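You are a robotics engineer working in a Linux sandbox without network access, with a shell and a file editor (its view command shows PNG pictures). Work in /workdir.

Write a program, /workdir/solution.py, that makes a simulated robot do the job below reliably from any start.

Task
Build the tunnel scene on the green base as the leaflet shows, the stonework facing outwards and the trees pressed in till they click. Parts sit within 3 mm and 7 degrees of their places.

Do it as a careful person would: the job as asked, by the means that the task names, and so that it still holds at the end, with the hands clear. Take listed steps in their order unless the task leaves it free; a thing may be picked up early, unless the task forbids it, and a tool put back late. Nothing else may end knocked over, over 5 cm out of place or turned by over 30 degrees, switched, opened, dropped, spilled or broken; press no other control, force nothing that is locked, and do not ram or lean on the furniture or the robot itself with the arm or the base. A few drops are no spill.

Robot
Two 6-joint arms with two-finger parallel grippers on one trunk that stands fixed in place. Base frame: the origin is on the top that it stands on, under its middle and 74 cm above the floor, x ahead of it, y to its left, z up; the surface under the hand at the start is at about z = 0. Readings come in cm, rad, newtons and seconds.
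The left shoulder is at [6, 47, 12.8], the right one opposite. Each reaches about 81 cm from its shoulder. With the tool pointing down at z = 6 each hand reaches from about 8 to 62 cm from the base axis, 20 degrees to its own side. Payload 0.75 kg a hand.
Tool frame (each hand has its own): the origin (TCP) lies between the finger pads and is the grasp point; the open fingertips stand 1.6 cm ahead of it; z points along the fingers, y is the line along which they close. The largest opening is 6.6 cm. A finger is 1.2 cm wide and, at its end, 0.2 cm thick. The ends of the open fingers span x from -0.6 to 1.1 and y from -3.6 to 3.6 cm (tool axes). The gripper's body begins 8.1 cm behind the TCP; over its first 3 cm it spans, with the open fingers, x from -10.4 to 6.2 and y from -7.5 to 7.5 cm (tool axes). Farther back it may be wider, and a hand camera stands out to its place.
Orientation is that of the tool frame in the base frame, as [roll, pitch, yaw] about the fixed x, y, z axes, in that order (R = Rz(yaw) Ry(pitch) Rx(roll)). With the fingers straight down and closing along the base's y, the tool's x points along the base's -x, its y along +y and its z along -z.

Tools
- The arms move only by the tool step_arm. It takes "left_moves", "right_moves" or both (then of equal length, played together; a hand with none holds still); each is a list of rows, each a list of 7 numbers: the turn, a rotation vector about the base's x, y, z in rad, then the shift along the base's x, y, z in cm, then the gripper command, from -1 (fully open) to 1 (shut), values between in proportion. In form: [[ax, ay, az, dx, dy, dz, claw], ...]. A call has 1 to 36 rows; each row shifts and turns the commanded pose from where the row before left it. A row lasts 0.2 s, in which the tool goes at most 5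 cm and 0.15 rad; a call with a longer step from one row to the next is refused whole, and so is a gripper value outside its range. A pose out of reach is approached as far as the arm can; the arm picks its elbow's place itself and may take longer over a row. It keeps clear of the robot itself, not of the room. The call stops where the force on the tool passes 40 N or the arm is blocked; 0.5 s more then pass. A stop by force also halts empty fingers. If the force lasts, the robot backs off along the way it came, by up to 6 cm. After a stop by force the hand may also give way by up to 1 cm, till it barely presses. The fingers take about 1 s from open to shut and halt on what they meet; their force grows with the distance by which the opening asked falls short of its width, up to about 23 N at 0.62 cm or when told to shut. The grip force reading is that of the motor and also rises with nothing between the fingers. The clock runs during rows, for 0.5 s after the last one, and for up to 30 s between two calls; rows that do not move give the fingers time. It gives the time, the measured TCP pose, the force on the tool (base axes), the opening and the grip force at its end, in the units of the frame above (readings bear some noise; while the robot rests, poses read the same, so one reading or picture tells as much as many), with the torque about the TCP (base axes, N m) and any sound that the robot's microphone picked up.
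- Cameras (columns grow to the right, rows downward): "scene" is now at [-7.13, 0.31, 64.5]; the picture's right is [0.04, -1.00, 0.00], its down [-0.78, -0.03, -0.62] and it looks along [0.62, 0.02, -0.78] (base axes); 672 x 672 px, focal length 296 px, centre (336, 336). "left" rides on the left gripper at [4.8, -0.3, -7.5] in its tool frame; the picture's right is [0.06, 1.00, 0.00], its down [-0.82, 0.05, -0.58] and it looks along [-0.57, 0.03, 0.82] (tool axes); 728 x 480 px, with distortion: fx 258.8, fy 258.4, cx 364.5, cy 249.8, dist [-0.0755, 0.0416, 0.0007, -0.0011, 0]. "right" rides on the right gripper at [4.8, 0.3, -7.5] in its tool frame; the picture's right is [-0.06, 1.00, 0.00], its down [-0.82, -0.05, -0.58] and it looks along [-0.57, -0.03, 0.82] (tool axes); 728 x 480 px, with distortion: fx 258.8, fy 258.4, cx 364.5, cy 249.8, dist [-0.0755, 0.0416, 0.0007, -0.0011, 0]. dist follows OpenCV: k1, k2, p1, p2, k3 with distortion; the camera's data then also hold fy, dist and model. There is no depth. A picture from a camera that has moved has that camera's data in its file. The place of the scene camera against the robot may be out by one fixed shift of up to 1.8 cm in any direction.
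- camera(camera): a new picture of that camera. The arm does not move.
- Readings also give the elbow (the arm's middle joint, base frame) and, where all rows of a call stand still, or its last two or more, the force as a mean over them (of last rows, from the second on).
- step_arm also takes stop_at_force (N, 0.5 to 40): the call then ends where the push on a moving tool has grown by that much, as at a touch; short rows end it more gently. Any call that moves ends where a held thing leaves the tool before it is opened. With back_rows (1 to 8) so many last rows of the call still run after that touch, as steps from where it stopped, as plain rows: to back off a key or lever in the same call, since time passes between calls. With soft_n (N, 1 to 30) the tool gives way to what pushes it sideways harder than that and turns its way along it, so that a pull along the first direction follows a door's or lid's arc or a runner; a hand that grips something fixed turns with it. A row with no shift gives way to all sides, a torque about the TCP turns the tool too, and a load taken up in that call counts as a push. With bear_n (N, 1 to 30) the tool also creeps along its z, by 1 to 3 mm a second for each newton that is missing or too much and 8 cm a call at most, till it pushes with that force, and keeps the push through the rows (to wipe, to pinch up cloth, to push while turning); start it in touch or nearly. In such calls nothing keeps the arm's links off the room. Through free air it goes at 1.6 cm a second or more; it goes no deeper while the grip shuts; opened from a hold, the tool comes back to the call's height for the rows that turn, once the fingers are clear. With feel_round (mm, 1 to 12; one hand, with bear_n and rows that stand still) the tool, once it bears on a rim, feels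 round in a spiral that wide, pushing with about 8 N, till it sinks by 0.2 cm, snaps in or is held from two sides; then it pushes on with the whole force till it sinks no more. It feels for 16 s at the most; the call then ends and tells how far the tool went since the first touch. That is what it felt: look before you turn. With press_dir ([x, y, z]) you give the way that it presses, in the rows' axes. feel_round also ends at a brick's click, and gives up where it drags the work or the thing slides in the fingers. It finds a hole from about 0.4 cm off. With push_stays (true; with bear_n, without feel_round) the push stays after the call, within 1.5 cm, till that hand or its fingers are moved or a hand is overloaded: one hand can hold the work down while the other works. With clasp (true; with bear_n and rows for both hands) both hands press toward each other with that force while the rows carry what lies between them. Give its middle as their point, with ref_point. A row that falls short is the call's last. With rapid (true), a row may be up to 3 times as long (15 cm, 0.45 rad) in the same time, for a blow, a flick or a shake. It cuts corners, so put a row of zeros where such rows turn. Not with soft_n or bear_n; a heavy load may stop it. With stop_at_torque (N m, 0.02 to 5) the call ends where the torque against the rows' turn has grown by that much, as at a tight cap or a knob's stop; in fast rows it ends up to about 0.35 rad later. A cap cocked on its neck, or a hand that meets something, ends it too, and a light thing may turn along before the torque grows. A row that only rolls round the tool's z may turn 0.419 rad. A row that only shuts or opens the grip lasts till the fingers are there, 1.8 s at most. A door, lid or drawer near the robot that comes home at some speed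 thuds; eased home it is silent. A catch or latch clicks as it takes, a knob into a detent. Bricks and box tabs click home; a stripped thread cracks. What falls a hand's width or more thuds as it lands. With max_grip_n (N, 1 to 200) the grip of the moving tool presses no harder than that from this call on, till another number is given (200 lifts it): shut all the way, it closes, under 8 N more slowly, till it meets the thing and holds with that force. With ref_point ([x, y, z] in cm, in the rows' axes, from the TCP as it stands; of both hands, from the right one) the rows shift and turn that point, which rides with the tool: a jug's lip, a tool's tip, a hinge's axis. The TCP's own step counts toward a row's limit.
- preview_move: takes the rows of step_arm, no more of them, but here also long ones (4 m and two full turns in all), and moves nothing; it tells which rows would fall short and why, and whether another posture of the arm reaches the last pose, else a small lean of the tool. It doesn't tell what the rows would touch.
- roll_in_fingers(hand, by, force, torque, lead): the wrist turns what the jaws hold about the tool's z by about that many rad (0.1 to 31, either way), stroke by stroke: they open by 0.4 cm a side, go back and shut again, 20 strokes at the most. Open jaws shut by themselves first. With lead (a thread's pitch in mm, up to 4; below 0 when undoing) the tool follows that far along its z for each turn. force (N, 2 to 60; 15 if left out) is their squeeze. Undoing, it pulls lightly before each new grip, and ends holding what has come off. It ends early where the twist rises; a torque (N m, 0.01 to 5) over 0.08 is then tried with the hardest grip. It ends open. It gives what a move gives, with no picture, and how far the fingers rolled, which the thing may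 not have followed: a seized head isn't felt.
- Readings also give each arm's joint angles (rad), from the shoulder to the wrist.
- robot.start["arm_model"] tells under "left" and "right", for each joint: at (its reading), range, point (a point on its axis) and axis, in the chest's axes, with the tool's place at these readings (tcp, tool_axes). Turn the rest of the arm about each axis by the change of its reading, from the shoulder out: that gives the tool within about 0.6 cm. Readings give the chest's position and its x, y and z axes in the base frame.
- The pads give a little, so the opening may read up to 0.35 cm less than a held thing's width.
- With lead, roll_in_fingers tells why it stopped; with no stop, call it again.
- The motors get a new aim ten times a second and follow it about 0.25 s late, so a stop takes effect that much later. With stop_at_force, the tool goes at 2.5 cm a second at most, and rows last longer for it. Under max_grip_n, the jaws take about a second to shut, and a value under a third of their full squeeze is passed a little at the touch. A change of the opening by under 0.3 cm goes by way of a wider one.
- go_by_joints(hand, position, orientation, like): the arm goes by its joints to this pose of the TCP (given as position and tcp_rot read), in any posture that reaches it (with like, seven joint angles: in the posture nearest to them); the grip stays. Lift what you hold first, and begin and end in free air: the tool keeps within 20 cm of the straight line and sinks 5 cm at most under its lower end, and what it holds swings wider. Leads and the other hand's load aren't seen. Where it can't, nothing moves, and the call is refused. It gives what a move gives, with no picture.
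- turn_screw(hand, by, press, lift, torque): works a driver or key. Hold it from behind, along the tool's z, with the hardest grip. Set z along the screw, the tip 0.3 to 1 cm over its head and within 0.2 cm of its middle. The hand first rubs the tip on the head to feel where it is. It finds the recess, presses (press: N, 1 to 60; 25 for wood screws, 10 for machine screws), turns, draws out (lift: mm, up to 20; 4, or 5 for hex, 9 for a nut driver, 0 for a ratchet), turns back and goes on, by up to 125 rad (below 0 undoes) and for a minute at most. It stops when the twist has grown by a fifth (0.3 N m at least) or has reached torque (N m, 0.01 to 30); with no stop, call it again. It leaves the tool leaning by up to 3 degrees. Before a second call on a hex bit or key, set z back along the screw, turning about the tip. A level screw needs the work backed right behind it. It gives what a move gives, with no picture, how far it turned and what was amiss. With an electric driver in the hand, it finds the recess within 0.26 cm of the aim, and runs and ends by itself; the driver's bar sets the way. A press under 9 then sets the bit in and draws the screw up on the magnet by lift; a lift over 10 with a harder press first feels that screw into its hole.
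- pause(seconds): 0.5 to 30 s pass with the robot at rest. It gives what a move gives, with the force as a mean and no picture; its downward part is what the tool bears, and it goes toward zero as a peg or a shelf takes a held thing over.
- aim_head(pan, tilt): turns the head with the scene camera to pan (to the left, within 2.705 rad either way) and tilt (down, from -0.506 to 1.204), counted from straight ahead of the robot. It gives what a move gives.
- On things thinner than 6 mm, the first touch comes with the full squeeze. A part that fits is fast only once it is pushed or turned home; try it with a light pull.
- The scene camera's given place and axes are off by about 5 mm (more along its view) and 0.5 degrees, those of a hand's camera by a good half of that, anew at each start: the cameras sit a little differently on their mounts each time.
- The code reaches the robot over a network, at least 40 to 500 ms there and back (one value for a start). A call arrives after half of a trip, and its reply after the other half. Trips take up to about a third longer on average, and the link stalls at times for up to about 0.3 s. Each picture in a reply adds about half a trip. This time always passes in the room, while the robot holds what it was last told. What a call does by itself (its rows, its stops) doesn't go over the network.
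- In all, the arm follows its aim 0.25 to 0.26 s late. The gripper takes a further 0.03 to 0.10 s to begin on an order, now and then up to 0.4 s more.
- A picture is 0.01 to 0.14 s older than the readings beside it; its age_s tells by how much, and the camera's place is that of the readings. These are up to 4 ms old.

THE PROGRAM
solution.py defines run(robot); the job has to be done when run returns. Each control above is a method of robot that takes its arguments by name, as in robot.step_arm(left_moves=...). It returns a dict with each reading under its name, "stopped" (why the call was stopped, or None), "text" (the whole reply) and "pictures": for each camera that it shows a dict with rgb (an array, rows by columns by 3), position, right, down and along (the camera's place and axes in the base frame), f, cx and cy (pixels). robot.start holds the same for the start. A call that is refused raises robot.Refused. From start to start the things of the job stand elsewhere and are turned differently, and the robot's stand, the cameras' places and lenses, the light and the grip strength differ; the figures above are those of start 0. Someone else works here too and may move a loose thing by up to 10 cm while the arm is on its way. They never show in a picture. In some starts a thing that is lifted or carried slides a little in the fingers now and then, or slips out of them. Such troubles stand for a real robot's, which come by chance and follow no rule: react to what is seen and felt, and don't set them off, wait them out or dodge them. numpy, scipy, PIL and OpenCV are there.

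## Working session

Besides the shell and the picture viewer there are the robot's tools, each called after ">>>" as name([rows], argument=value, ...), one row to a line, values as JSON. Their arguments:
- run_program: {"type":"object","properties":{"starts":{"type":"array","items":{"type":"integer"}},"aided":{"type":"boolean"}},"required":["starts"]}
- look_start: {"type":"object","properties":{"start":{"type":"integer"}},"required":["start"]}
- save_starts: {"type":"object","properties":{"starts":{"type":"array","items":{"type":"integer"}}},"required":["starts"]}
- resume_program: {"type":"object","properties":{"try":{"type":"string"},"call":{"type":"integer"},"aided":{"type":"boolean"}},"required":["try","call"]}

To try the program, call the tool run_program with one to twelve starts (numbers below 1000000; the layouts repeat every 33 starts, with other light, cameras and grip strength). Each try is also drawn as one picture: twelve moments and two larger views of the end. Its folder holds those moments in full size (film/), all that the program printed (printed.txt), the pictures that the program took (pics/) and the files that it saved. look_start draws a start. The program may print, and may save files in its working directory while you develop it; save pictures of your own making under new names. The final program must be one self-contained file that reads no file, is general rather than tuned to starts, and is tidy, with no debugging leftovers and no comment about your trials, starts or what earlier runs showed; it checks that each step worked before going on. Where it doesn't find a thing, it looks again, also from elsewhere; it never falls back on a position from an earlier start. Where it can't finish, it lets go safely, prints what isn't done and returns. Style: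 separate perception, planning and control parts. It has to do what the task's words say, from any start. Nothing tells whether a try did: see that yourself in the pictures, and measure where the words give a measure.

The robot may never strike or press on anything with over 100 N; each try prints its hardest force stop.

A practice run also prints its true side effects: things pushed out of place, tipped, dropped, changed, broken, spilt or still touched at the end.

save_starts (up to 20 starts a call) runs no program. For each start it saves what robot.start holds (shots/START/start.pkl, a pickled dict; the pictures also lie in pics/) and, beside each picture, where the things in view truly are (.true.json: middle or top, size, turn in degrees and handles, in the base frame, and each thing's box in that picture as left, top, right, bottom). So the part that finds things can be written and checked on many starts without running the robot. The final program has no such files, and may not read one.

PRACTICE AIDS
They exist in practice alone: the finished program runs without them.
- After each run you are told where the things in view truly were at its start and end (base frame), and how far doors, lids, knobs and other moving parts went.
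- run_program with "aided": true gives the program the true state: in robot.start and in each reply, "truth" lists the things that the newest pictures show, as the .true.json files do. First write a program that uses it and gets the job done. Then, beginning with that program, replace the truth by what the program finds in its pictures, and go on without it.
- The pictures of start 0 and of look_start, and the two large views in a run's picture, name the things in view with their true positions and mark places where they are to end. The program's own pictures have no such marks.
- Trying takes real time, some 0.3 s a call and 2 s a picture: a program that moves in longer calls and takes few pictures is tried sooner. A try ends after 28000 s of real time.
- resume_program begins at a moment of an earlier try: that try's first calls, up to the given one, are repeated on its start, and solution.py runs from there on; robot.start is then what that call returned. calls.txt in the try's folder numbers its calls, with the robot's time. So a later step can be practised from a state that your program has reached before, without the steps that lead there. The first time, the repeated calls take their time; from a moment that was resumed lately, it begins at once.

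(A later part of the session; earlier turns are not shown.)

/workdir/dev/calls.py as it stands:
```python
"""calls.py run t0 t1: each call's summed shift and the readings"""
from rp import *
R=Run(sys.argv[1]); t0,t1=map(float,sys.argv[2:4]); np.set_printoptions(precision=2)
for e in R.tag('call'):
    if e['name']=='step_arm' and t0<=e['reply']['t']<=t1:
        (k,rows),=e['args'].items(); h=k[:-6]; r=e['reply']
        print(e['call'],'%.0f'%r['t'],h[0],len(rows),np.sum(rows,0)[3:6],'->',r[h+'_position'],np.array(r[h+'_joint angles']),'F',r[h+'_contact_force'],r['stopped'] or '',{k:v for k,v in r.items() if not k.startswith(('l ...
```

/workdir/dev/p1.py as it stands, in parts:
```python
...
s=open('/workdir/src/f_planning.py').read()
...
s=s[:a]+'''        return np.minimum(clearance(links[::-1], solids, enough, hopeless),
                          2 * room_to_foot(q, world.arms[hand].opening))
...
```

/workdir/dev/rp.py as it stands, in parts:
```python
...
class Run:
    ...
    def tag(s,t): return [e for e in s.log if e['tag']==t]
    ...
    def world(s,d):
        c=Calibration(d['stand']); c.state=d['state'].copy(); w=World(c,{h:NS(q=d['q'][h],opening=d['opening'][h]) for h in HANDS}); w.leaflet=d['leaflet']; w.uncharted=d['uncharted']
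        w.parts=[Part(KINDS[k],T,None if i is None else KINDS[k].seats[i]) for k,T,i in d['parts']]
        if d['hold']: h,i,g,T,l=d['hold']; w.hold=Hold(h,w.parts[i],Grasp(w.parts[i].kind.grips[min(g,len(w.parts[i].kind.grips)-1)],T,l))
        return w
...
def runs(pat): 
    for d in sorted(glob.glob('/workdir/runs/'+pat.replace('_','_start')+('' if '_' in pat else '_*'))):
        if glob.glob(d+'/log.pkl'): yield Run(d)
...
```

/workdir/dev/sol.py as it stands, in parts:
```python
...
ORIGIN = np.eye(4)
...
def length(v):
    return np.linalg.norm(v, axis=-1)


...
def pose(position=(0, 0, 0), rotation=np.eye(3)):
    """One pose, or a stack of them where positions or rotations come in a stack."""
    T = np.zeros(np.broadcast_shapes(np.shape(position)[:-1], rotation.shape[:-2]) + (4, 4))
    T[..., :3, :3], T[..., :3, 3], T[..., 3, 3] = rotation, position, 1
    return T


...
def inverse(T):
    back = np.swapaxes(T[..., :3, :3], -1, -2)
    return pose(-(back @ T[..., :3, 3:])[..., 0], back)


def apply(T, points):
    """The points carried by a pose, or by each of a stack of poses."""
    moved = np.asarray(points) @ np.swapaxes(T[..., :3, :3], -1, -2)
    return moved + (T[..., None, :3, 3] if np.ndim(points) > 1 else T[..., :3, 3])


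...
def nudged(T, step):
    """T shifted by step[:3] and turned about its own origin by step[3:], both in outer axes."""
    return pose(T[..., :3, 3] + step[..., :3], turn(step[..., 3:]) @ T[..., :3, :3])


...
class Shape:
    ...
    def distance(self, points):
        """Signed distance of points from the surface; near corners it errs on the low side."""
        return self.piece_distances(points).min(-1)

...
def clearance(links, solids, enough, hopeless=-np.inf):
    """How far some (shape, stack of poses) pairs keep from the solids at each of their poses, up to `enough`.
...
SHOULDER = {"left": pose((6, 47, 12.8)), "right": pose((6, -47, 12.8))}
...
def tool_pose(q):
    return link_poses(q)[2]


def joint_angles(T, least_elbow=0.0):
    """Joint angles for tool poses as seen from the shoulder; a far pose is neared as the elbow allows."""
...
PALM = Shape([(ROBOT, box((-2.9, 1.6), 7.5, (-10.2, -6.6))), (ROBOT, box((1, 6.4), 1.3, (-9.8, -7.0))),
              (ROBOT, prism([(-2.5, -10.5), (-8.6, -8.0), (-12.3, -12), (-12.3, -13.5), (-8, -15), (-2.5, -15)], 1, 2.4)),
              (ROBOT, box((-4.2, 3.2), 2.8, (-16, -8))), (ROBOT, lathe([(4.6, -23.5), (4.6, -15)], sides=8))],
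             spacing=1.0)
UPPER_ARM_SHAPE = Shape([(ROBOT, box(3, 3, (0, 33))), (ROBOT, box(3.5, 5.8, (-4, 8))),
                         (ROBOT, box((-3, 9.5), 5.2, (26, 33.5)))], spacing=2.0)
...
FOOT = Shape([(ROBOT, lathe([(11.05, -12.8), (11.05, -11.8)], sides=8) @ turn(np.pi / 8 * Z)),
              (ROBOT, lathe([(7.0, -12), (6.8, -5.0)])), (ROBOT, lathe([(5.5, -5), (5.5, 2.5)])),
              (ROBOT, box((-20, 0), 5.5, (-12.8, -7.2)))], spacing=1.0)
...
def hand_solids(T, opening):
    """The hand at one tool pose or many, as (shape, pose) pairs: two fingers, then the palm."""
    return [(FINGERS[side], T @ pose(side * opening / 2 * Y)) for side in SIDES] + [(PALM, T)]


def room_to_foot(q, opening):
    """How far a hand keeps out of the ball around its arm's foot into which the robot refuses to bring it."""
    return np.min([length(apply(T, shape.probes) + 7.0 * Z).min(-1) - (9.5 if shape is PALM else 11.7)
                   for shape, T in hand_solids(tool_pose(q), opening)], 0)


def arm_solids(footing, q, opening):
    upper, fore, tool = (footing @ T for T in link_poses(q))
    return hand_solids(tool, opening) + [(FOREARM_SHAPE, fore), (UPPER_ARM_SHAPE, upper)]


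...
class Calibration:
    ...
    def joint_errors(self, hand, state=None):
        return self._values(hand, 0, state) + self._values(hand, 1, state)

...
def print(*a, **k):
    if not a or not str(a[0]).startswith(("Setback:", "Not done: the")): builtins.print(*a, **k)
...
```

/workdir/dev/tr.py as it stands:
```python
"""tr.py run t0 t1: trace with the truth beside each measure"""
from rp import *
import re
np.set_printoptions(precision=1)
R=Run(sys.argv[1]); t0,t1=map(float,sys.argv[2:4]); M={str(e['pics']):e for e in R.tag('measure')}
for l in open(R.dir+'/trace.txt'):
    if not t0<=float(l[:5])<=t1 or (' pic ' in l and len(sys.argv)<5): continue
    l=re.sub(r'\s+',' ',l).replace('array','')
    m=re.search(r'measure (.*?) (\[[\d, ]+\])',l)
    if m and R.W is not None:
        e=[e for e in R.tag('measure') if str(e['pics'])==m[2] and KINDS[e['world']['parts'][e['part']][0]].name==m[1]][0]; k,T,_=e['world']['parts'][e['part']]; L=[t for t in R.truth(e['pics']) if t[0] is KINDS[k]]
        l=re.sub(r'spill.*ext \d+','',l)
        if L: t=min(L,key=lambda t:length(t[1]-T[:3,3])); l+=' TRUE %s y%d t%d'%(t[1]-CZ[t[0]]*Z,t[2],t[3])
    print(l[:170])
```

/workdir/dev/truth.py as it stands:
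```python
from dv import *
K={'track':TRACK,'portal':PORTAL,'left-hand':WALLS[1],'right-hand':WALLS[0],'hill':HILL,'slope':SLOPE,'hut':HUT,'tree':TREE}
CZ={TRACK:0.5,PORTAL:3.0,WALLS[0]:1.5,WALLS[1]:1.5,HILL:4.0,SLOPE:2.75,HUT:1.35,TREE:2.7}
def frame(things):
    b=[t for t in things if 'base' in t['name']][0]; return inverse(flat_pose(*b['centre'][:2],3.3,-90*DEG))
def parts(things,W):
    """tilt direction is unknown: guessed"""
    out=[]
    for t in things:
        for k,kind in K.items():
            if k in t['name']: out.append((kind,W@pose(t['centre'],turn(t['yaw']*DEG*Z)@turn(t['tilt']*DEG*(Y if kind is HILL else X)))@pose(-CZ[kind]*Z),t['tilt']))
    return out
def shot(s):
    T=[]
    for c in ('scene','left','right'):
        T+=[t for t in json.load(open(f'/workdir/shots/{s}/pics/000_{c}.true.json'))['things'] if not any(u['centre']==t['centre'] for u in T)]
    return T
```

```bash
cd /workdir/dev && ./py tr.py 020_175 1720 2000 | cut -c1-220 | grep -v "found\|discover\|grip" | head -50; ./py calls.py 020_175 1578 1592 | cut -c1-400; cat t47.py; grep -n "room_to_foot" -A14 ../src/c_body.py ../src/e_parts.py | head -50
```

```text
 1721 plan tree [-10.5 -7. ] None 
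 1721 LOSE tree 
 1754 plan tree [-10.5 -7. ] None 
 1754 LOSE tree 
 1785 plan tree [-10.5 -7. ] ('left', 1, 'from', ([-31.6 , -17.05, -0.67]), 'to', ([ -7.7 , -26. , -1.97]), 'tilt 54', 'call', 795) 
 1812 measure tree [244] agr 0.79 sup 0.89  [ 0.01 -0.01 -0.01 0. 0.25 -0.07]  TRUE [-34.1 -17.2  -4.3] y269 t109
 1814 trim 1 [-0.05 -0.03 -0.06 0.13 -0.1 0.33] 
 1828 trim 7 [-0.13 -0.05 -0.33 -0.38 -0.39 0.06] 
 1849 measure tree [245, 246] agr 0.80 sup 0.74  [ 0.05 0.04 -0.09 0.83 -1.55 -0.93]  TRUE [ -4.8 -25.9  -2.9] y89 t89
 1856 trim 3 [ 0.07 0.03 0.25 0.41 -0.76 0.07] 
 1859 lower 2 [-0.02 0.07 0.05] [0.4, 2.9, -1.9] 
 1859 measure tree [247, 248] agr 0.74 sup 0.76  [ 0. -0. 0.01 0.01 0.32 0.17]  TRUE [ -4.9 -25.9  -4.2] y91 t91
 1862 trim 1 [-0.02 -0.01 -0.1 0.1 -0.89 -0.25] 
 1866 press 3.5 [0.08 0.04 0.04] 
 1866 measure tree [249, 250] agr 0.72 sup 0.77  [ 0.01 0. 0.02 -0. 0.12 0.09]  TRUE [ -5.  -26.   -4.7] y90 t91
 1874 measure tree [251, 252] agr 0.80 sup 0.80  [-0.03 -0. -0.11 -2.21 -0.8 1.33]  TRUE [ -5.  -25.9  -4.7] y92 t90
 1887 plan tree [-10.5 -7. ] ('left', 0, 'from', ([ -7.61, -25.96, -1.99]), 'to', ([ 11.84, -13.15, -0.87]), 'tilt 0', 'call', 836) 
 1899 measure tree [254] agr 0.85 sup 0.88  [-0. 0.01 -0. 0.04 -0.08 -0.06]  TRUE [ -5.  -25.9  -4.7] y92 t90
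 1910 trim 6 [ 0.03 -0.01 -0.37 0.37 -0.36 0.26] 
 1914 trim 1 [ 0.02 0.01 -0.13 -0.13 -0.44 -0.04] 
 1931 measure tree [255, 256] agr 0.84 sup 0.78  [-0.03 -0. -0.06 -0.23 0.41 -0.12]  TRUE [  9.8 -14.4  -1.6] y-60 t90
 1933 trim 1 [-0.04 -0.01 -0.07 0.29 -0.24 0.02] 
 1942 lower 5 [-0.07 -0.06 0.16] [-1.9, 5.6, -1.2] 
 1942 measure tree [257, 258] agr 0.83 sup 0.78  [ 0.06 0.04 0.03 0.18 -0.32 -0.02]  TRUE [  9.6 -14.5  -3. ] y-60 t90
 1942 trim 0 [ 0.02 0.05 -0.16 -0.02 0.04 0.08] 
 1948 press 3.5 [-0.02 -0.05 -0. ] 
 1948 measure tree [259, 260] agr 0.79 sup 0.75  [-0.06 -0.04 -0.04 -0.33 0.56 0. ]  TRUE [  9.4 -14.6  -3.6] y-60 t89
 1956 measure tree [261, 262] agr 0.83 sup 0.84  [-0.06 0.18 -0.13 -0.42 -0.79 0.26]  TRUE [  9.3 -14.4  -3.6] y-60 t90
 1967 plan tree [-10.5 -7. ] ('left', 0, 'from', ([ 11.6 , -13.04, -0.96]), 'to', ([-10.52, -7.02, 0.03]), 'tilt 60', 'call', 875) 
 1974 measure tree [264] agr 0.85 sup 0.90  [-0.01 -0. 0.08 0.66 -1.41 -0.2 ]  TRUE [  9.3 -14.4  -3.6] y-60 t90
 1982 trim 4 [ 0.08 0.03 -0.07 -0.45 -0.97 -0.03] 
 1984 trim 0 [-0.04 -0.01 -0.09 -0.13 -0.22 0.18] 
752 1580 l 2 [0. 0. 0.] -> [27.13, 40.8, 26.09] [ 0.29 -0.46  0.    1.9  -0.    1.69  0.29] F [1.8, -2.8, 2.1]  {"left joints allow a turn about the tool's z of": [3.316, -2.618]}
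753 1585 l 19 [ -8.92  -4.68 -20.71] -> [18.09, 36.45, 5.42] [ 1.   -0.04  0.    2.4  -0.23  1.36  2.63] F [2.7, -2.5, -2.5]  {"left joints allow a turn about the tool's z of": [5.585, -0.349]}
755 1587 l 6 [-0.3   0.26 -0.52] -> [17.8, 36.64, 4.95] [ 1.03 -0.05  0.    2.42 -0.25  1.33  2.66] F [1.5, -0.5, -0.9]  {"left joints allow a turn about the tool's z of": [5.585, -0.349]}
756 1589 l 8 [-0.36  1.73 -2.6 ] -> [17.51, 38.14, 2.75] [ 1.01 -0.01  0.    2.5  -0.27  1.23  2.67] F [0.6, -2.1, 2.1]  {'left hand out of reach, approached as far as the arm can': "row 5 (row 5: the arm would meet the robot's body; short by 0.3 cm and 0.0 rad)", "left joints allow a turn about the tool's z of": [0.0, -0.349]}
757 1590 l 19 [ 9.45  2.91 23.41] -> [17.54, 38.1, 4.44] [ 1.   -0.07  0.    2.48 -0.26  1.3   2.65] F [1.1, -1.3, 3.5] stopped in row 3 (left hand): the force on the tool passed its limit at 40 N (the readings are from after the stop) (hand on the robot's body); the commanded pose is now the measured one {"left joints allow a turn about the tool's z of": [0.0, -0.349], 'stops so far': '1, the har
"""t47.py run t...: what the model says is near the hand and its load at the measure nearest to these times"""
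from rp import *
np.set_printoptions(precision=2)
R=Run(sys.argv[1])
HULL={s:Shape([(ROBOT,np.vstack([h.points for h in FINGERS[s].hulls[:2]]))]) for s in SIDES}
for t in map(float,sys.argv[2:]):
    e=[e for e in R.tag('measure') if e['t']<t+.6][-1]; w=R.world(e['world']); h=w.hold.hand
    f=max([f for f in R.tag('follow') if f['t']<=t+.6 and f['hand']==h],key=lambda f:f['t']); 
    if e['result']: w.hold.grasp.pose=inverse(e['result']['pose'])@w.tool(h)
    w.arms[h].q=f['end']; A=w.arm(h); p=w.hold.part
    print(t,e['pics'],p.kind.name,w.pose_of(p)[:3,3],'tool',w.tool(h)[:3,3],'x',w.tool(h)[:3,0],'z',w.tool(h)[:3,2])
    for name,(s,T) in zip(('f+','f-','palm','h+','h-','load'),A[:3]+[(HULL[s],a[1]) for s,a in zip(SIDES,A)]+[(p.kind.shape,w.pose_of(p))]):
        for o in w.parts:
            if o is p: continue
            c=clearance([(s,T[None])],[(o.kind.shape,w.pose_of(o))],1.5)[0]
            if c<1.2:
                P=apply(inverse(T)@w.pose_of(o),np.vstack([o.kind.shape.points,o.kind.shape.corners])); d=s.distance(P); print('   ',name,o.kind.name,'%.2f'%c,P[d.argmin()],'%.2f'%d.min())
../src/c_body.py:92:def room_to_foot(q, opening):
../src/c_body.py-93-    """How far a hand keeps out of the ball around its arm's foot into which the robot refuses to bring it."""
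../src/c_body.py-94-    return np.min([length(apply(T, shape.probes) + 7.0 * Z).min(-1) - (9.5 if shape is PALM else 11.7)
../src/c_body.py-95-                   for shape, T in hand_solids(tool_pose(q), opening)], 0)
../src/c_body.py-96-
../src/c_body.py-97-
../src/c_body.py-98-def arm_solids(footing, q, opening):
../src/c_body.py-99-    upper, fore, tool = (footing @ T for T in link_poses(q))
../src/c_body.py-100-    return hand_solids(tool, opening) + [(FOREARM_SHAPE, fore), (UPPER_ARM_SHAPE, upper)]
```

```bash
cd /workdir && cat src/c_body.py
```

```text
# ======================================================================================
# The robot's body
# ======================================================================================

HANDS = ("left", "right")
SHOULDER = {"left": pose((6, 47, 12.8)), "right": pose((6, -47, 12.8))}
CAMERA_MOUNT = {"left": pose((4.75, -0.29, -7.515), turn((-0.4900, -0.4616, 1.4595))),
                "right": pose((4.75, 0.29, -7.515), turn((-0.4690, -0.4978, 1.5744)))}
ELBOW, FOREARM, WRIST_TO_TCP = np.array([5.955, 0, 30.005]), 30.0, 19.976
JOINT_LOW = np.array([-2.9, -0.9, 0.42, -2.6, 0.25, -3.05])
JOINT_HIGH = np.array([2.9, 1.2, 3.05, 2.6, 2.13, 3.05])
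WIDE_OPEN, SHUT = 6.6, 0.2
PAD_X, FINGERTIP = 0.32, 1.63


def spin(axis, angles):
    """Rotation matrices about a fixed unit axis, one for each angle."""
    angles, K = np.asarray(angles)[..., None, None], skew(axis)
    return np.eye(3) + np.sin(angles) * K + (1 - np.cos(angles)) * (K @ K)


def link_poses(q):
    """Upper arm, forearm and tool as seen from the shoulder, for one set of joint angles or many."""
    upper = spin(Z, q[..., 0]) @ spin(Y, q[..., 1])
    fore = upper @ spin(Y, q[..., 2]) @ spin(Z, q[..., 3])
    tool = fore @ spin(Y, q[..., 4]) @ spin(Z, q[..., 5])
    elbow = upper @ ELBOW
    tcp = elbow + FOREARM * fore[..., 2] + WRIST_TO_TCP * tool[..., 2]
    return pose(0 * elbow, upper), pose(elbow, fore), pose(tcp, tool)


def tool_pose(q):
    return link_poses(q)[2]


def joint_angles(T, least_elbow=0.0):
    """Joint angles for tool poses as seen from the shoulder; a far pose is neared as the elbow allows."""
    wrist = T[..., :3, 3] - WRIST_TO_TCP * T[..., :3, 2]
    upper, crook = length(ELBOW), np.arctan2(ELBOW[0], ELBOW[2])
    bend = np.arccos(np.clip(((wrist ** 2).sum(-1) - upper ** 2 - FOREARM ** 2) / (2 * upper * FOREARM), -1, 1))
    bend = np.maximum(bend, least_elbow - crook)
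    waist = np.arctan2(wrist[..., 1], wrist[..., 0])
    shoulder = (np.arctan2(np.hypot(wrist[..., 0], wrist[..., 1]), wrist[..., 2]) - crook
                - np.arctan2(FOREARM * np.sin(bend), upper + FOREARM * np.cos(bend)))
    M = spin(Y, -shoulder - bend - crook) @ spin(Z, -waist) @ T[..., :3, :3]
    return np.stack([waist, shoulder, bend + crook, np.arctan2(M[..., 1, 2], M[..., 0, 2]),
                     np.arccos(np.clip(M[..., 2, 2], -1, 1)), np.arctan2(M[..., 2, 1], -M[..., 2, 0])], -1)


def within_limits(q, margin=0.0):
    """Whether the joints are within their ranges, and the upper arm doesn't lean out over the table's side."""
    leaning = np.maximum(np.sin(margin - q[..., 1]), 0) * np.sin(q[..., 0])
    return ((q > JOINT_LOW + margin) & (q < JOINT_HIGH - margin)).all(-1) & (-0.55 < leaning) & (leaning < 0.34)


def finger_shape(side):
    """A finger of the shut gripper, in tool axes."""
    blade = np.vstack([box((-0.18, 0.825), (0, 0.182), (FINGERTIP, FINGERTIP))[::2],
                       box((-2.093, 2.165), (0.464, 2.479), (-4.5, -4.5))[::2]])
    bulge = [(1.818 + 1.039 * np.cos(a), -5.216 + 1.039 * np.sin(a)) for a in np.radians([-80, -40, 0, 20, 40, 60])]
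    root = prism(bulge + [(1.965, -4.5), (-2.093, -4.5), (-2.3, -5.6), (-2.0, -6.3)], 1, 0.972) + 1.436 * Y
    slide = box((-2.6, 1.6), (0.4, 2.6), (-8, -6.2))
    return Shape([(ROBOT, corners * (1, side, 1)) for corners in (blade, root, slide)])


FINGERS = {side: finger_shape(side) for side in SIDES}
JAWS = Shape([(ROBOT, hull.points + side * WIDE_OPEN / 2 * Y) for side in SIDES for hull in FINGERS[side].hulls[:2]],
             spacing=0.2)
PALM = Shape([(ROBOT, box((-2.9, 1.6), 7.5, (-10.2, -6.6))), (ROBOT, box((1, 6.4), 1.3, (-9.8, -7.0))),
              (ROBOT, prism([(-2.5, -10.5), (-8.6, -8.0), (-12.3, -12), (-12.3, -13.5), (-8, -15), (-2.5, -15)], 1, 2.4)),
              (ROBOT, box((-4.2, 3.2), 2.8, (-16, -8))), (ROBOT, lathe([(4.6, -23.5), (4.6, -15)], sides=8))],
             spacing=1.0)
UPPER_ARM_SHAPE = Shape([(ROBOT, box(3, 3, (0, 33))), (ROBOT, box(3.5, 5.8, (-4, 8))),
                         (ROBOT, box((-3, 9.5), 5.2, (26, 33.5)))], spacing=2.0)
FOREARM_SHAPE = Shape([(ROBOT, lathe([(5.5, -3), (5.5, 5), (3.6, 9)], sides=8)),
                       (ROBOT, lathe([(3.8, 5), (3.8, 32)], sides=8))], spacing=2.0)
FOOT = Shape([(ROBOT, lathe([(11.05, -12.8), (11.05, -11.8)], sides=8) @ turn(np.pi / 8 * Z)),
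              (ROBOT, lathe([(7.0, -12), (6.8, -5.0)])), (ROBOT, lathe([(5.5, -5), (5.5, 2.5)])),
              (ROBOT, box((-20, 0), 5.5, (-12.8, -7.2)))], spacing=1.0)
MAST = Shape([(ROBOT, lathe([(5.2, 0), (5.2, 2), (4.0, 8.5)])),
              (ROBOT, np.vstack([lathe([(2, 4), (2, 10)], sides=8), lathe([(2, 66)], (-16.5, 0), sides=8)]))],
             spacing=1.0)


def hand_solids(T, opening):
    """The hand at one tool pose or many, as (shape, pose) pairs: two fingers, then the palm."""
    return [(FINGERS[side], T @ pose(side * opening / 2 * Y)) for side in SIDES] + [(PALM, T)]


def room_to_foot(q, opening):
    """How far a hand keeps out of the ball around its arm's foot into which the robot refuses to bring it."""
    return np.min([length(apply(T, shape.probes) + 7.0 * Z).min(-1) - (9.5 if shape is PALM else 11.7)
                   for shape, T in hand_solids(tool_pose(q), opening)], 0)


def arm_solids(footing, q, opening):
    upper, fore, tool = (footing @ T for T in link_poses(q))
    return hand_solids(tool, opening) + [(FOREARM_SHAPE, fore), (UPPER_ARM_SHAPE, upper)]
```

```bash
cd /workdir/dev && grep -n "class World" -A95 ../src/e_parts.py | sed -n 1,110p; cat rp.py
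```

```text
318:class World:
319-    """The robot's belief about itself and the things on the table."""
320-
321-    def __init__(self, calibration, arms):
322-        self.calibration, self.arms = calibration, arms
323-        self.parts, self.hold, self.leaflet = [], None, ORIGIN
324-        self.uncharted = True  # tall things may stand where none are known
325-        self.leads = []  # the places at which parts have gone missing
326-        self.clicked = []  # the seats in which a tree has been heard to take hold
327-
328-    def tool(self, hand):
329-        return self.calibration.tool(hand, self.arms[hand].q)
330-
331-    def load(self, hand):
332-        return self.hold.part if self.hold and self.hold.hand == hand else None
333-
334-    def pose_of(self, part):
335-        if self.hold and self.hold.part is part:
336-            return self.tool(self.hold.hand) @ inverse(self.hold.grasp.pose)
337-        return part.pose if part.seat is None else self.calibration.base() @ part.seat
338-
339-    def lose(self, part):
340-        self.leads.append(self.pose_of(part)[:3, 3] * (1, 1, 0))
341-        self.parts.remove(part)
342-        if self.hold and self.hold.part is part:
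343-            self.hold = None
344-
345-    def unseat(self, part):
346-        part.pose, part.seat = self.pose_of(part), None
347-
348-    def note_sound(self, hand, sound):
349-        """A tree snaps as it clicks in and pops if it comes loose again, in the hole nearest to the moving hand."""
350-        seat = min(TREE.seats, key=lambda seat: length(gap(self.calibration.base() @ seat, self.tool(hand))[:3]))
351-        self.clicked = [clicked for clicked in self.clicked if clicked is not seat] + [seat] * (sound != "pop")
352-        for part in self.parts:
353-            if part.seat is seat and not self.has_clicked(seat):
354-                self.unseat(part)
355-
356-    def has_clicked(self, seat):
357-        return any(seat is clicked for clicked in self.clicked)
358-
359-    def loose_parts(self, kind=None):
360-        return [part for part in self.parts if part.seat is None and kind in (None, part.kind)]
361-
362-    def missing(self):
363-        """The kinds of which a part is unaccounted for, those that are easiest to tell first."""
364-        return [kind for kind in (HILL, SLOPE, HUT, TREE, TRACK, PORTAL, *WALLS)
365-                if sum(part.kind is kind for part in self.parts) < len(kind.seats)]
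366-
367-    def open_steps(self):
368-        return [(kind, seat) for kind, seat in STEPS if not any(part.seat is seat for part in self.parts)]
369-
370-    def ground(self):
371-        return [(TABLE, ORIGIN), (BOARD, ORIGIN), (BASE, self.calibration.base())]
372-
373-    def fixtures(self):
374-        return ([(LEAFLET, self.leaflet), (MAST, self.calibration.trunk())]
375-                + [(shape, ORIGIN) for shape in (CABLES, *ROOM_WALLS)]
376-                + [(FOOT, self.calibration.footing(hand)) for hand in HANDS])
377-
378-    def things(self, but=None):
379-        return [(part.kind.shape, self.pose_of(part)) for part in self.parts if part is not but]
380-
381-    def solids(self, but=None):
382-        return self.ground() + self.fixtures() + self.things(but)
383-
384-    def arm(self, hand, q=None, opening=None):
385-        """The solids of an arm as it stands, or at other joint readings."""
386-        q = self.arms[hand].q if q is None else q
387-        opening = self.arms[hand].opening if opening is None else opening
388-        return arm_solids(self.calibration.footing(hand), q + self.calibration.joint_errors(hand), opening)
389-
390-
391-class Eyes:
392-    """Places pictures in the world by the base and the board, and reads the parts from them."""
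393-
394-    MAT_SAMPLES = grid(np.arange(-15.5, 32), np.arange(-17.5, -11.6), MAT_TOP).reshape(-1, 3)
395-    GRASS_SAMPLES = grid(np.arange(-14.0, 15), np.array([-10.4, -3.0, 3.0, 10.4]), 0.0).reshape(-1, 3)
396-
397-    def __init__(self, world):
398-        self.world, self.calibration = world, world.calibration
399-        self.whites = {name: [] for name in (*HANDS, "scene")}
400-        self.jaws_seen = dict.fromkeys(HANDS, 0)
401-
402-    def place(self, picture):
403-        name, calibration, world = picture.name, self.calibration, self.world
404-        if name in HANDS:
405-            calibration.note_posture(picture)
406-        picture.pose = calibration.camera(picture)
407-        picture.white = np.median(self.whites[name] or [PLAIN_WHITE], 0)
408-        if name in HANDS and self.jaws_seen[name] < 3 and world.arms[name].opening > WIDE_OPEN - 0.05:
409-            fit = calibration.observe(picture, JAWS, lambda state: calibration.tool(name, calibration.postures[name], state),
410-                                      [], (20, 10, 5, 3, 2), 0.02)
411-            self.jaws_seen[name] += fit.trusted
412-        picture.robot_solids = self._robot_solids(name)
413-        self._find_base(picture)
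"""replay helpers: rebuild pictures and worlds from a run's log"""
from dv import *
from truth import K,CZ,frame
from types import SimpleNamespace as NS
import sol
class Run:
    def __init__(s,name):
        s.dir=name if name.startswith('/') else sorted(glob.glob('/workdir/runs/'+name.replace('_','_start')))[-1]; s.name=s.dir.split('/')[-1].replace('start','')
        s.log=pickle.load(open(s.dir+'/log.pkl','rb'))
        s.files={int(f.split('/')[-1].split('_')[0]):f for f in glob.glob(s.dir+'/pics/*.png')}
        fs=sorted(glob.glob(s.dir+'/pics/*.png'),key=lambda f:int(f.split('/')[-1].split('_')[0]))[3:]
        s.cam={e['n']:e for e in s.log if e['tag']=='call' and e['name']=='camera'}
        s.files=dict(zip(range(len(s.cam)-len(fs)+1,len(s.cam)+1),fs))
        s.placed={e['n']:e for e in s.log if e['tag']=='placed'}
        tr=s.log[0]['reply'].get('truth'); s.W=frame(tr) if tr else None
    def tag(s,t): return [e for e in s.log if e['tag']==t]
    def pic(s,n):
        e=s.placed[n]; assert e['name'] in s.files[n]; p=Picture(e['name'],{**s.cam[n]['reply']['pic'],'rgb':np.array(Image.open(s.files[n]).convert('RGB'))})
        p.n=n; p.pose=e['pose']; p.white=e['white']; p.robot_solids=[(SHAPES[i],T) for i,T in e['robot']]; return p
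    def world(s,d):
        c=Calibration(d['stand']); c.state=d['state'].copy(); w=World(c,{h:NS(q=d['q'][h],opening=d['opening'][h]) for h in HANDS}); w.leaflet=d['leaflet']; w.uncharted=d['uncharted']
        w.parts=[Part(KINDS[k],T,None if i is None else KINDS[k].seats[i]) for k,T,i in d['parts']]
        if d['hold']: h,i,g,T,l=d['hold']; w.hold=Hold(h,w.parts[i],Grasp(w.parts[i].kind.grips[min(g,len(w.parts[i].kind.grips)-1)],T,l))
        return w
    def truth(s,ns):
        """[(kind, centre in world, yaw in world, tilt)]"""
        out=[]
        for n in ns:
            for t in s.cam[n]['reply'].get('truth',[]):
                for k,kind in K.items():
                    c=apply(s.W,t['centre'])
                    if k in t['name'] and not any(o[0] is kind and length(o[1]-c)<.3 for o in out): out.append((kind,c,t['yaw']+90,t['tilt']))
        return out
    def err(s,kind,T,ns):
        c=apply(T,CZ[kind]*Z); L=[t for t in s.truth(ns) if t[0] is kind]
        if not L: return None
        t=min(L,key=lambda t:length(t[1]-c)); per=360/kind.symmetry; dy=(np.arctan2(T[1,0],T[0,0])/DEG-t[2]+per/2)%per-per/2
        return np.array([*(c-t[1]),dy*(kind is not TREE),np.arccos(T[2,2].clip(-1,1))/DEG-t[3]])
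def runs(pat): 
    for d in sorted(glob.glob('/workdir/runs/'+pat.replace('_','_start')+('' if '_' in pat else '_*'))):
        if glob.glob(d+'/log.pkl'): yield Run(d)
def save(ims,cols,f='a'):
    h,w=ims[0].shape[:2]; ims=ims+[0*ims[0]]*(-len(ims)%cols)
    Image.fromarray(np.vstack([np.hstack([cv2.resize(i,(w,h)) for i in ims[k:k+cols]]) for k in range(0,len(ims),cols)])).save(f'/workdir/v/{f}.png')
```

```bash
cd /workdir/dev && cat > t59.py <<'E'
from rp import *
np.set_printoptions(precision=2,suppress=True)
R=Run('020_175')
e=[e for e in R.tag('measure') if e['t']<1586][-1]; w=R.world(e['world'])
for c in R.tag('call'):
    if c['name']=='step_arm' and (1584<c['t']<1597 or 1811<c['t']<1836):
        r=c['reply']; T=pose(r['left_position'],Rotation.from_euler('xyz',r['left_tcp_rot']).as_matrix()); q=joint_angles(inverse(SHOULDER['left'])@T)
        for nm,qq in (('read',q),('true',q+w.calibration.joint_errors('left'))):
            A=arm_solids(ORIGIN,qq[None],r['left_opening'])
            out=[]
            for hn,h in zip(('f+','f-','palm'),A[:3]):
                out.append([clearance([h],[s],5)[0] for s in ((FOOT,ORIGIN),(UPPER_ARM_SHAPE,A[4][1][0]))])
            print(c['call'],int(c['t']),nm,qq,np.ravel(out),'ball %.2f'%room_to_foot(qq,r['left_opening']),r['left_contact_force'] if nm=='read' else '')
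        P=apply(A[2][1][0],PALM.probes); d=FOOT.distance(P); print('      nearest palm pt tool',PALM.probes[d.argmin()],'shoulder frame',P[d.argmin()])
print(w.calibration.joint_errors('left'))
E
./py t59.py; ls ../runs/020_start175/ ../runs/020_start175/film
```

```text
755 1584 read [-1.03 -0.05  2.43  0.25  1.33 -2.66] [3.   5.   4.62 5.   4.83 5.  ] ball 1.53 [1.5, -0.5, -0.9]
755 1584 true [-1.02 -0.05  2.42  0.21  1.35 -2.69] [2.84 5.   4.35 5.   4.81 5.  ] ball 1.11 
      nearest palm pt tool [-2.9  7.5 -6.6] shoulder frame [  4.46 -11.86   0.12]
756 1587 read [-1.01 -0.01  2.5   0.27  1.23 -2.67] [1.57 5.   3.19 5.   3.75 5.  ] ball 0.28 [0.6, -2.1, 2.1]
756 1587 true [-1.   -0.02  2.5   0.23  1.25 -2.7 ] [1.23 5.   2.79 5.   3.93 5.  ] ball -0.06 
      nearest palm pt tool [-2.9  7.5 -6.6] shoulder frame [  4.18 -10.35  -2.07]
757 1589 read [-1.01 -0.07  2.48  0.26  1.3  -2.65] [2.12 5.   3.73 5.   3.96 5.  ] ball 0.32 [1.1, -1.3, 3.5]
757 1589 true [-0.99 -0.07  2.48  0.22  1.32 -2.69] [1.98 5.   3.42 5.   3.94 5.  ] ball -0.10 
      nearest palm pt tool [-2.9  7.5 -6.6] shoulder frame [  4.2  -10.42  -0.38]
758 1590 read [-0.27 -0.46  1.91 -0.    1.69 -0.28] [5. 5. 5. 5. 5. 5.] ball 15.89 [-2.8, 0.7, -1.5]
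758 1590 true [-0.26 -0.47  1.91 -0.05  1.71 -0.31] [5. 5. 5. 5. 5. 5.] ball 15.55 
      nearest palm pt tool [-2.34  7.5  -6.6 ] shoulder frame [22.58  1.5  19.48]
759 1595 read [-0.27 -0.46  1.91 -0.    1.69 -0.28] [5. 5. 5. 5. 5. 5.] ball 15.75 [-1.0, 1.8, -1.2]
759 1595 true [-0.26 -0.46  1.91 -0.05  1.7  -0.31] [5. 5. 5. 5. 5. 5.] ball 15.31 
      nearest palm pt tool [-2.34  7.5  -6.6 ] shoulder frame [22.63  1.48 19.44]
762 1596 read [-0.38 -0.41  2.28 -0.09  1.6  -0.68] [5. 5. 5. 5. 5. 5.] ball 3.37 [4.0, -1.8, -0.1]
762 1596 true [-0.37 -0.41  2.28 -0.13  1.61 -0.72] [4.95 5.   5.   5.   5.   5.  ] ball 3.23 
      nearest palm pt tool [ 1.04  7.5  -6.6 ] shoulder frame [12.51 -1.35  9.87]
799 1812 read [-0.99 -0.04  2.4   0.23  1.36 -2.55] [3.24 5.   5.   5.   4.49 5.  ] ball 1.63 [1.3, 0.7, 0.4]
799 1812 true [-0.98 -0.04  2.4   0.18  1.38 -2.58] [3.12 5.   4.49 5.   4.98 5.  ] ball 1.18 
      nearest palm pt tool [-2.9  7.5 -6.6] shoulder frame [  5.26 -11.63   0.99]
800 1814 read [-0.97 -0.01  2.48  0.24  1.26 -2.56] [1.59 5.   3.06 5.   3.42 5.  ] ball 0.28 [0.3, 0.9, -1.5]
800 1814 true [-0.96 -0.01  2.48  0.2   1.27 -2.6 ] [1.25 5.   2.67 5.   3.99 5.  ] ball -0.09 
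      nearest palm pt tool [-2.9  7.5 -6.6] shoulder frame [  4.76 -10.11  -1.3 ]
801 1816 read [-0.98 -0.01  2.48  0.25  1.25 -2.57] [1.55 5.   3.07 5.   3.44 5.  ] ball 0.23 [1.1, 0.5, -3.2]
801 1816 true [-0.96 -0.01  2.48  0.2   1.27 -2.6 ] [1.19 5.   2.61 5.   4.   5.  ] ball -0.15 
      nearest palm pt tool [-2.9  7.5 -6.6] shoulder frame [  4.71 -10.05  -1.38]
802 1818 read [-0.98 -0.01  2.48  0.25  1.25 -2.57] [1.53 5.   3.05 5.   3.41 5.  ] ball 0.21 [0.8, -0.4, -2.7]
802 1818 true [-0.96 -0.01  2.48  0.2   1.27 -2.6 ] [1.23 5.   2.58 5.   3.97 5.  ] ball -0.16 
      nearest palm pt tool [-2.9  7.5 -6.6] shoulder frame [  4.71 -10.05  -1.34]
803 1820 read [-0.98 -0.01  2.48  0.25  1.25 -2.57] [1.56 5.   3.06 5.   3.43 5.  ] ball 0.24 [1.1, 0.0, -1.9]
803 1820 true [-0.96 -0.01  2.48  0.2   1.27 -2.6 ] [1.23 5.   2.62 5.   3.99 5.  ] ball -0.13 
      nearest palm pt tool [-2.9  7.5 -6.6] shoulder frame [  4.71 -10.07  -1.34]
804 1821 read [-0.98 -0.01  2.48  0.25  1.25 -2.57] [1.56 5.   3.06 5.   3.43 5.  ] ball 0.24 [-0.3, 3.1, -1.2]
804 1821 true [-0.96 -0.01  2.48  0.2   1.27 -2.6 ] [1.23 5.   2.62 5.   3.99 5.  ] ball -0.13 
      nearest palm pt tool [-2.9  7.5 -6.6] shoulder frame [  4.71 -10.07  -1.34]
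805 1823 read [-0.98 -0.01  2.48  0.25  1.25 -2.57] [1.57 5.   3.07 5.   3.44 5.  ] ball 0.24 [0.6, 0.9, -0.5]
805 1823 true [-0.96 -0.01  2.48  0.2   1.27 -2.61] [1.24 5.   2.62 5.   4.   5.  ] ball -0.13 
      nearest palm pt tool [-2.9  7.5 -6.6] shoulder frame [  4.7  -10.07  -1.34]
806 1824 read [-0.98 -0.01  2.48  0.25  1.25 -2.57] [1.58 5.   3.07 5.   3.43 5.  ] ball 0.25 [-0.1, 2.9, -1.0]
806 1824 true [-0.96 -0.01  2.48  0.2   1.27 -2.6 ] [1.24 5.   2.64 5.   3.99 5.  ] ball -0.13 
      nearest palm pt tool [-2.9  7.5 -6.6] shoulder frame [  4.7  -10.07  -1.34]
807 1826 read [-0.98 -0.01  2.48  0.25  1.25 -2.57] [1.58 5.   3.07 5.   3.43 5.  ] ball 0.25 [0.1, 1.5, -1.7]
807 1826 true [-0.96 -0.01  2.48  0.2   1.27 -2.6 ] [1.24 5.   2.64 5.   3.99 5.  ] ball -0.13 
      nearest palm pt tool [-2.9  7.5 -6.6] shoulder frame [  4.7  -10.07  -1.34]
808 1827 read [-0.98 -0.01  2.48  0.25  1.25 -2.57] [2.08 5.   2.58 5.   3.44 5.  ] ball 0.89 [-0.8, 1.8, 0.0]
808 1827 true [-0.96 -0.01  2.48  0.2   1.27 -2.6 ] [1.69 5.   2.27 5.   4.   5.  ] ball 0.46 
      nearest palm pt tool [-2.9  7.5 -6.6] shoulder frame [  4.69 -10.07  -1.35]
809 1829 read [-0.98 -0.08  2.44  0.23  1.37 -2.55] [3.06 5.   4.07 5.   3.83 5.  ] ball 1.02 [-0.6, 0.5, -1.3]
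809 1829 true [-0.97 -0.09  2.44  0.19  1.38 -2.58] [3.18 5.   3.69 5.   4.37 5.  ] ball 0.48 
      nearest palm pt tool [-2.9  7.5 -6.6] shoulder frame [  4.7 -10.4   1.3]
810 1831 read [-1.25 -0.18  2.47 -1.23  0.67  0.64] [5. 5. 5. 5. 5. 5.] ball 15.19 [0.4, -1.0, 4.1]
810 1831 true [-1.24 -0.19  2.47 -1.28  0.69  0.6 ] [5. 5. 5. 5. 5. 5.] ball 15.21 
      nearest palm pt tool [  4.6   0.  -23.5] shoulder frame [  5.78 -16.42  12.3 ]
[ 0.01 -0.   -0.   -0.04  0.02 -0.03]
../runs/020_start175/:
calls.txt
film
film.png
log.pkl
pics
printed.txt
solution.py
trace.txt

../runs/020_start175/film:
00_0s.png
01_70s.png
02_225s.png
03_408s.png
04_633s.png
05_853s.png
06_1243s.png
07_1486s.png
08_1615s.png
09_1713s.png
10_1887s.png
11_2042s.png
```

```bash
cd /workdir/dev && cat > t59.py <<'E'
from rp import *
np.set_printoptions(precision=2,suppress=True)
R=Run('020_175')
e=[e for e in R.tag('measure') if e['t']<1586][-1]; w=R.world(e['world'])
C={c['call']:c for c in R.tag('call')}
for k in (757,758):
    r=C[k-1]['reply']; T=pose(r['left_position'],Rotation.from_euler('xyz',r['left_tcp_rot']).as_matrix())
    print(k,C[k]['reply']['stopped'],C[k]['reply'].get('stops so far'))
    for row in C[k]['args']['left_moves'][:7]:
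        T=nudged(T,np.array(row[3:6]+row[:3])); q=joint_angles(inverse(SHOULDER['left'])@T); qq=q+w.calibration.joint_errors('left')
        A=arm_solids(ORIGIN,qq[None],r['left_opening'])
        out=[[clearance([h],[s],9)[0] for s in ((FOOT,ORIGIN),(UPPER_ARM_SHAPE,A[4][1][0]))] for h in A[:3]]
        print(np.array(row),T[:3,3],qq,np.ravel(out),'ball %.2f'%room_to_foot(qq,r['left_opening']))
E
./py t59.py
```

```text
757 stopped in row 3 (left hand): the force on the tool passed its limit at 40 N (the readings are from after the stop) (hand on the robot's body); the commanded pose is now the measured one 1, the hardest at 40 N
[-0.01 -0.01 -0.    0.12 -0.32  2.51 -0.23] [17.63 37.82  5.26] [-1.   -0.1   2.46  0.22  1.35 -2.67] [2.76 5.99 3.9  7.98 4.05 5.08] ball 0.10
[ 0.   -0.01  0.   -0.05  0.08  4.53 -0.23] [17.58 37.9   9.79] [-1.   -0.22  2.4   0.21  1.53 -2.63] [3.87 5.82 5.81 6.99 5.19 6.75] ball 0.36
[-0.02  0.04 -0.02  0.33  0.06  2.96 -0.23] [17.91 37.96 12.75] [-0.97 -0.29  2.33  0.2   1.64 -2.54] [4.97 5.24 6.21 6.25 5.66 6.56] ball 1.63
[-0.06  0.08 -0.09  0.74 -0.26  0.83 -0.23] [18.65 37.7  13.59] [-0.91 -0.3   2.3   0.19  1.64 -2.35] [5.79 6.26 7.05 6.81 6.56 6.59] ball 2.69
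[-0.06  0.07 -0.09  0.79 -0.17  0.9  -0.23] [19.44 37.52 14.49] [-0.85 -0.32  2.26  0.17  1.65 -2.17] [6.78 7.32 7.99 7.48 7.17 6.75] ball 3.78
[-0.07  0.06 -0.1   0.82 -0.08  0.97 -0.23] [20.27 37.45 15.46] [-0.8  -0.33  2.23  0.15  1.66 -1.99] [7.44 8.13 9.   9.   8.03 7.61] ball 4.92
[-0.07  0.05 -0.1   0.85  0.02  1.03 -0.23] [21.11 37.47 16.49] [-0.74 -0.35  2.19  0.13  1.66 -1.8 ] [8.07 9.   9.   9.   9.   8.59] ball 6.03
758 None 1, the hardest at 40 N
[-0.02 -0.01 -0.    0.26 -0.47  2.72 -0.23] [17.8  37.63  7.16] [-0.99 -0.16  2.43  0.21  1.42 -2.66] [4.28 6.14 4.76 8.   4.24 5.61] ball 0.35
[ 0.   -0.    0.   -0.07  0.09  4.49 -0.23] [17.73 37.71 11.65] [-1.   -0.26  2.36  0.21  1.6  -2.62] [4.88 5.72 5.97 6.73 6.06 7.23] ball 1.19
[-0.03  0.05 -0.03  0.42  0.02  2.4  -0.23] [18.15 37.73 14.05] [-0.96 -0.31  2.3   0.2   1.68 -2.51] [5.19 6.3  7.04 6.69 6.69 6.78] ball 2.55
[-0.06  0.08 -0.09  0.72 -0.21  0.76 -0.23] [18.87 37.52 14.81] [-0.9  -0.32  2.26  0.18  1.68 -2.33] [6.17 7.13 7.9  7.48 7.49 6.82] ball 3.56
[-0.06  0.07 -0.09  0.76 -0.13  0.83 -0.23] [19.63 37.39 15.64] [-0.84 -0.34  2.23  0.16  1.68 -2.15] [7.09 7.94 8.94 8.24 7.94 7.13] ball 4.60
[-0.07  0.06 -0.1   0.8  -0.05  0.89 -0.23] [20.43 37.34 16.52] [-0.79 -0.35  2.2   0.14  1.69 -1.97] [7.87 8.81 9.   9.   8.97 8.17] ball 5.67
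[-0.07  0.05 -0.11  0.82  0.04  0.95 -0.23] [21.25 37.38 17.47] [-0.73 -0.36  2.16  0.12  1.69 -1.78] [8.68 9.   9.   9.   9.   8.88] ball 6.72
```

```bash
cd /workdir/dev && cat > t60.py <<'E'
from rp import *
np.set_printoptions(precision=2,suppress=True)
rows=[]
for pat in ('015','016','017','018','019','020'):
  for R in runs(pat):
    ms=R.tag('measure')
    if not ms: continue
    try: w=R.world(ms[-1]['world'])
    except Exception as ex: print(R.name,ex); continue
    prev=None
    for c in R.tag('call'):
        r=c['reply']
        if c['name']=='step_arm':
            h=list(c['args'])[0].split('_')[0]
            Ts=[pose(r[h+'_position'],Rotation.from_euler('xyz',r[h+'_tcp_rot']).as_matrix())]
            if prev is not None:
                T=pose(prev[h+'_position'],Rotation.from_euler('xyz',prev[h+'_tcp_rot']).as_matrix())
                for row in c['args'][h+'_moves']:
                    for _ in range(2): T=nudged(T,np.array(row[3:6]+row[:3])/2); Ts.append(T)
            q=joint_angles(inverse(SHOULDER[h])@np.array(Ts))+w.calibration.joint_errors(h)
            S=hand_solids(tool_pose(q),r[h+'_opening'])
            P=apply(S[2][1],PALM.probes); d=length(P+7*Z); i,j=np.unravel_index(d.argmin(),d.shape)
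            df=min(length(apply(T,s.probes)+7*Z).min() for s,T in S[:2])
            flag=('STOP ' if r['stopped'] and 'body' in r['stopped'] else '')+('MEET' if any('would meet' in str(v) for v in r.values()) else '')
            if d.min()<11.2 or flag: rows.append((d.min(),R.name,c['call'],h,i,PALM.probes[j],P[i,j],round(df,2),flag))
        if 'left_position' in r: prev=r
rows.sort(key=lambda r:r[0])
seen=Counter()
for r in rows:
    seen[r[1],r[-1]]+=1
    if seen[r[1],r[-1]]<=4: print('%.2f'%r[0],*r[1:])
E
./py t60.py | head -70
```

```text
9.05 016_25 1641 left 10 [ 1.6  7.5 -6.6] [ 8.16  2.14 -3.72] 10.19 MEET
9.19 016_25 1371 left 11 [ 1.6  7.5 -6.6] [ 8.26  1.96 -3.5 ] 10.31 MEET
9.27 016_25 1656 left 22 [ 1.6  7.5 -6.6] [ 7.71  2.83 -2.69] 9.76 MEET
9.29 016_25 1551 left 10 [ 1.6  7.5 -6.6] [ 8.4   2.12 -3.66] 10.44 MEET
10.03 016_25 1640 left 0 [ 1.6  7.5 -6.6] [ 8.04  0.07 -1.  ] 10.88 
10.08 016_25 1655 left 2 [ 6.4  1.3 -7. ] [ 6.84 -3.07 -0.26] 11.1 
10.18 016_25 1625 left 0 [ 1.6  7.5 -6.6] [ 8.25  0.36 -1.05] 11.0 
10.23 016_25 1654 left 2 [ 6.4  1.3 -7. ] [ 7.59 -3.5  -1.1 ] 10.68 
10.61 017_139 856 left 10 [ 1.6 -7.5 -6.6] [ 2.91 -8.37 -1.16] 9.87 MEET
10.68 017_139 884 left 10 [ 1.6  7.5 -6.6] [ 8.91 -1.05 -1.21] 9.89 MEET
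10.70 020_166 691 left 8 [ 6.4 -1.3 -7. ] [-1.38 -9.61 -2.5 ] 12.08 
10.74 020_172 820 left 10 [ 6.4  0.  -7. ] [ 6.39 -5.06 -0.01] 12.4 
10.83 020_177 676 left 10 [ 6.4  1.3 -7. ] [ 8.72  2.08 -0.92] 13.08 
10.86 017_157 781 left 10 [ 1.6  7.5 -6.6] [10.03  2.71 -3.82] 12.02 
10.87 020_196 728 left 10 [ 6.4 -1.3 -7. ] [ 8.34 -3.49 -0.98] 13.15 
10.88 017_145 697 right 8 [-2.34 -7.5  -6.6 ] [ 8.88  3.57 -1.83] 12.84 
10.89 017_144 707 left 2 [ 6.4  0.  -7. ] [ 8.68  1.16 -0.53] 13.2 
10.91 020_166 692 left 8 [ 6.4 -1.3 -7. ] [-1.36 -9.74 -2.27] 12.26 
10.95 017_163 672 left 10 [ 6.4 -1.3 -7. ] [ 8.38 -3.5  -0.88] 13.22 
10.97 017_144 706 left 10 [ 6.4  0.  -7. ] [ 8.9   1.33 -0.73] 13.38 
10.98 020_166 694 left 0 [ 6.4 -1.3 -7. ] [-1.29 -9.77 -2.15] 12.28 
10.98 020_166 693 left 0 [ 6.4 -1.3 -7. ] [-1.3  -9.78 -2.17] 12.29 
11.00 020_172 821 left 8 [ 6.4  0.  -7. ] [ 6.6  -5.04  0.21] 12.65 
11.03 020_177 677 left 8 [ 6.4  1.3 -7. ] [ 8.8   1.93 -0.62] 13.27 
11.08 020_180 772 left 10 [ 6.4  1.3 -7. ] [ 4.89 -6.94  0.12] 12.51 
11.09 017_163 673 left 8 [ 6.4 -1.3 -7. ] [ 8.49 -3.41 -0.73] 13.34 
11.09 020_172 822 left 1 [ 6.4  0.  -7. ] [ 6.63 -5.13  0.27] 12.65 
11.10 020_178 721 left 10 [ 6.4 -1.3 -7. ] [ 7.44 -4.41 -0.05] 12.66 
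11.11 017_157 782 left 0 [ 1.6  7.5 -6.6] [10.23  2.49 -3.46] 12.91 
11.11 017_139 944 left 32 [ 6.4  1.3 -9.8] [10.01  2.05 -2.62] 15.24 
11.13 020_177 678 left 1 [ 6.4  1.3 -7. ] [ 8.86  1.95 -0.55] 13.35 
11.14 017_163 676 left 0 [ 6.4 -1.3 -7. ] [ 8.56 -3.41 -0.74] 13.4 
11.14 017_139 925 left 10 [ 1.6 -7.5 -6.6] [ 2.94 -8.99 -1.1 ] 10.13 MEET
11.16 017_144 708 left 1 [ 6.4  0.  -7. ] [ 9.01  1.3  -0.54] 13.46 
11.16 020_196 729 left 1 [ 6.4 -1.3 -7. ] [ 8.56 -3.42 -0.71] 13.38 
11.16 017_163 677 left 8 [ 6.4 -1.3 -7. ] [ 8.53 -3.4  -0.66] 13.41 
11.20 017_145 825 left 10 [ 6.4 -1.3 -7. ] [ 7.24 -4.87  0.02] 12.88 
11.52 020_175 756 left 10 [-2.9  7.5 -6.6] [ 4.03 -9.89 -2.69] 11.15 MEET
11.64 017_139 916 left 18 [ 1.6  7.5 -6.6] [ 8.76 -0.74  0.62] 9.88 MEET
12.51 017_133 778 right 8 [ 1.6 -7.5 -6.6] [9.83 1.97 0.49] 11.09 MEET
12.84 020_175 757 left 1 [-2.9  7.5 -6.6] [  4.2  -10.45  -0.82] 11.59 STOP 
13.09 017_133 785 right 6 [ 1.6 -7.5 -6.6] [9.84 1.94 1.41] 11.16 MEET
13.09 017_133 780 right 6 [ 1.6 -7.5 -6.6] [9.89 1.95 1.35] 11.24 MEET
13.10 017_133 784 right 6 [ 1.6 -7.5 -6.6] [9.86 1.94 1.4 ] 11.17 MEET
32.39 020_165 721 right 1 [ 6.4 -1.3 -7. ] [14.48  5.23 21.5 ] 27.98 MEET
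```

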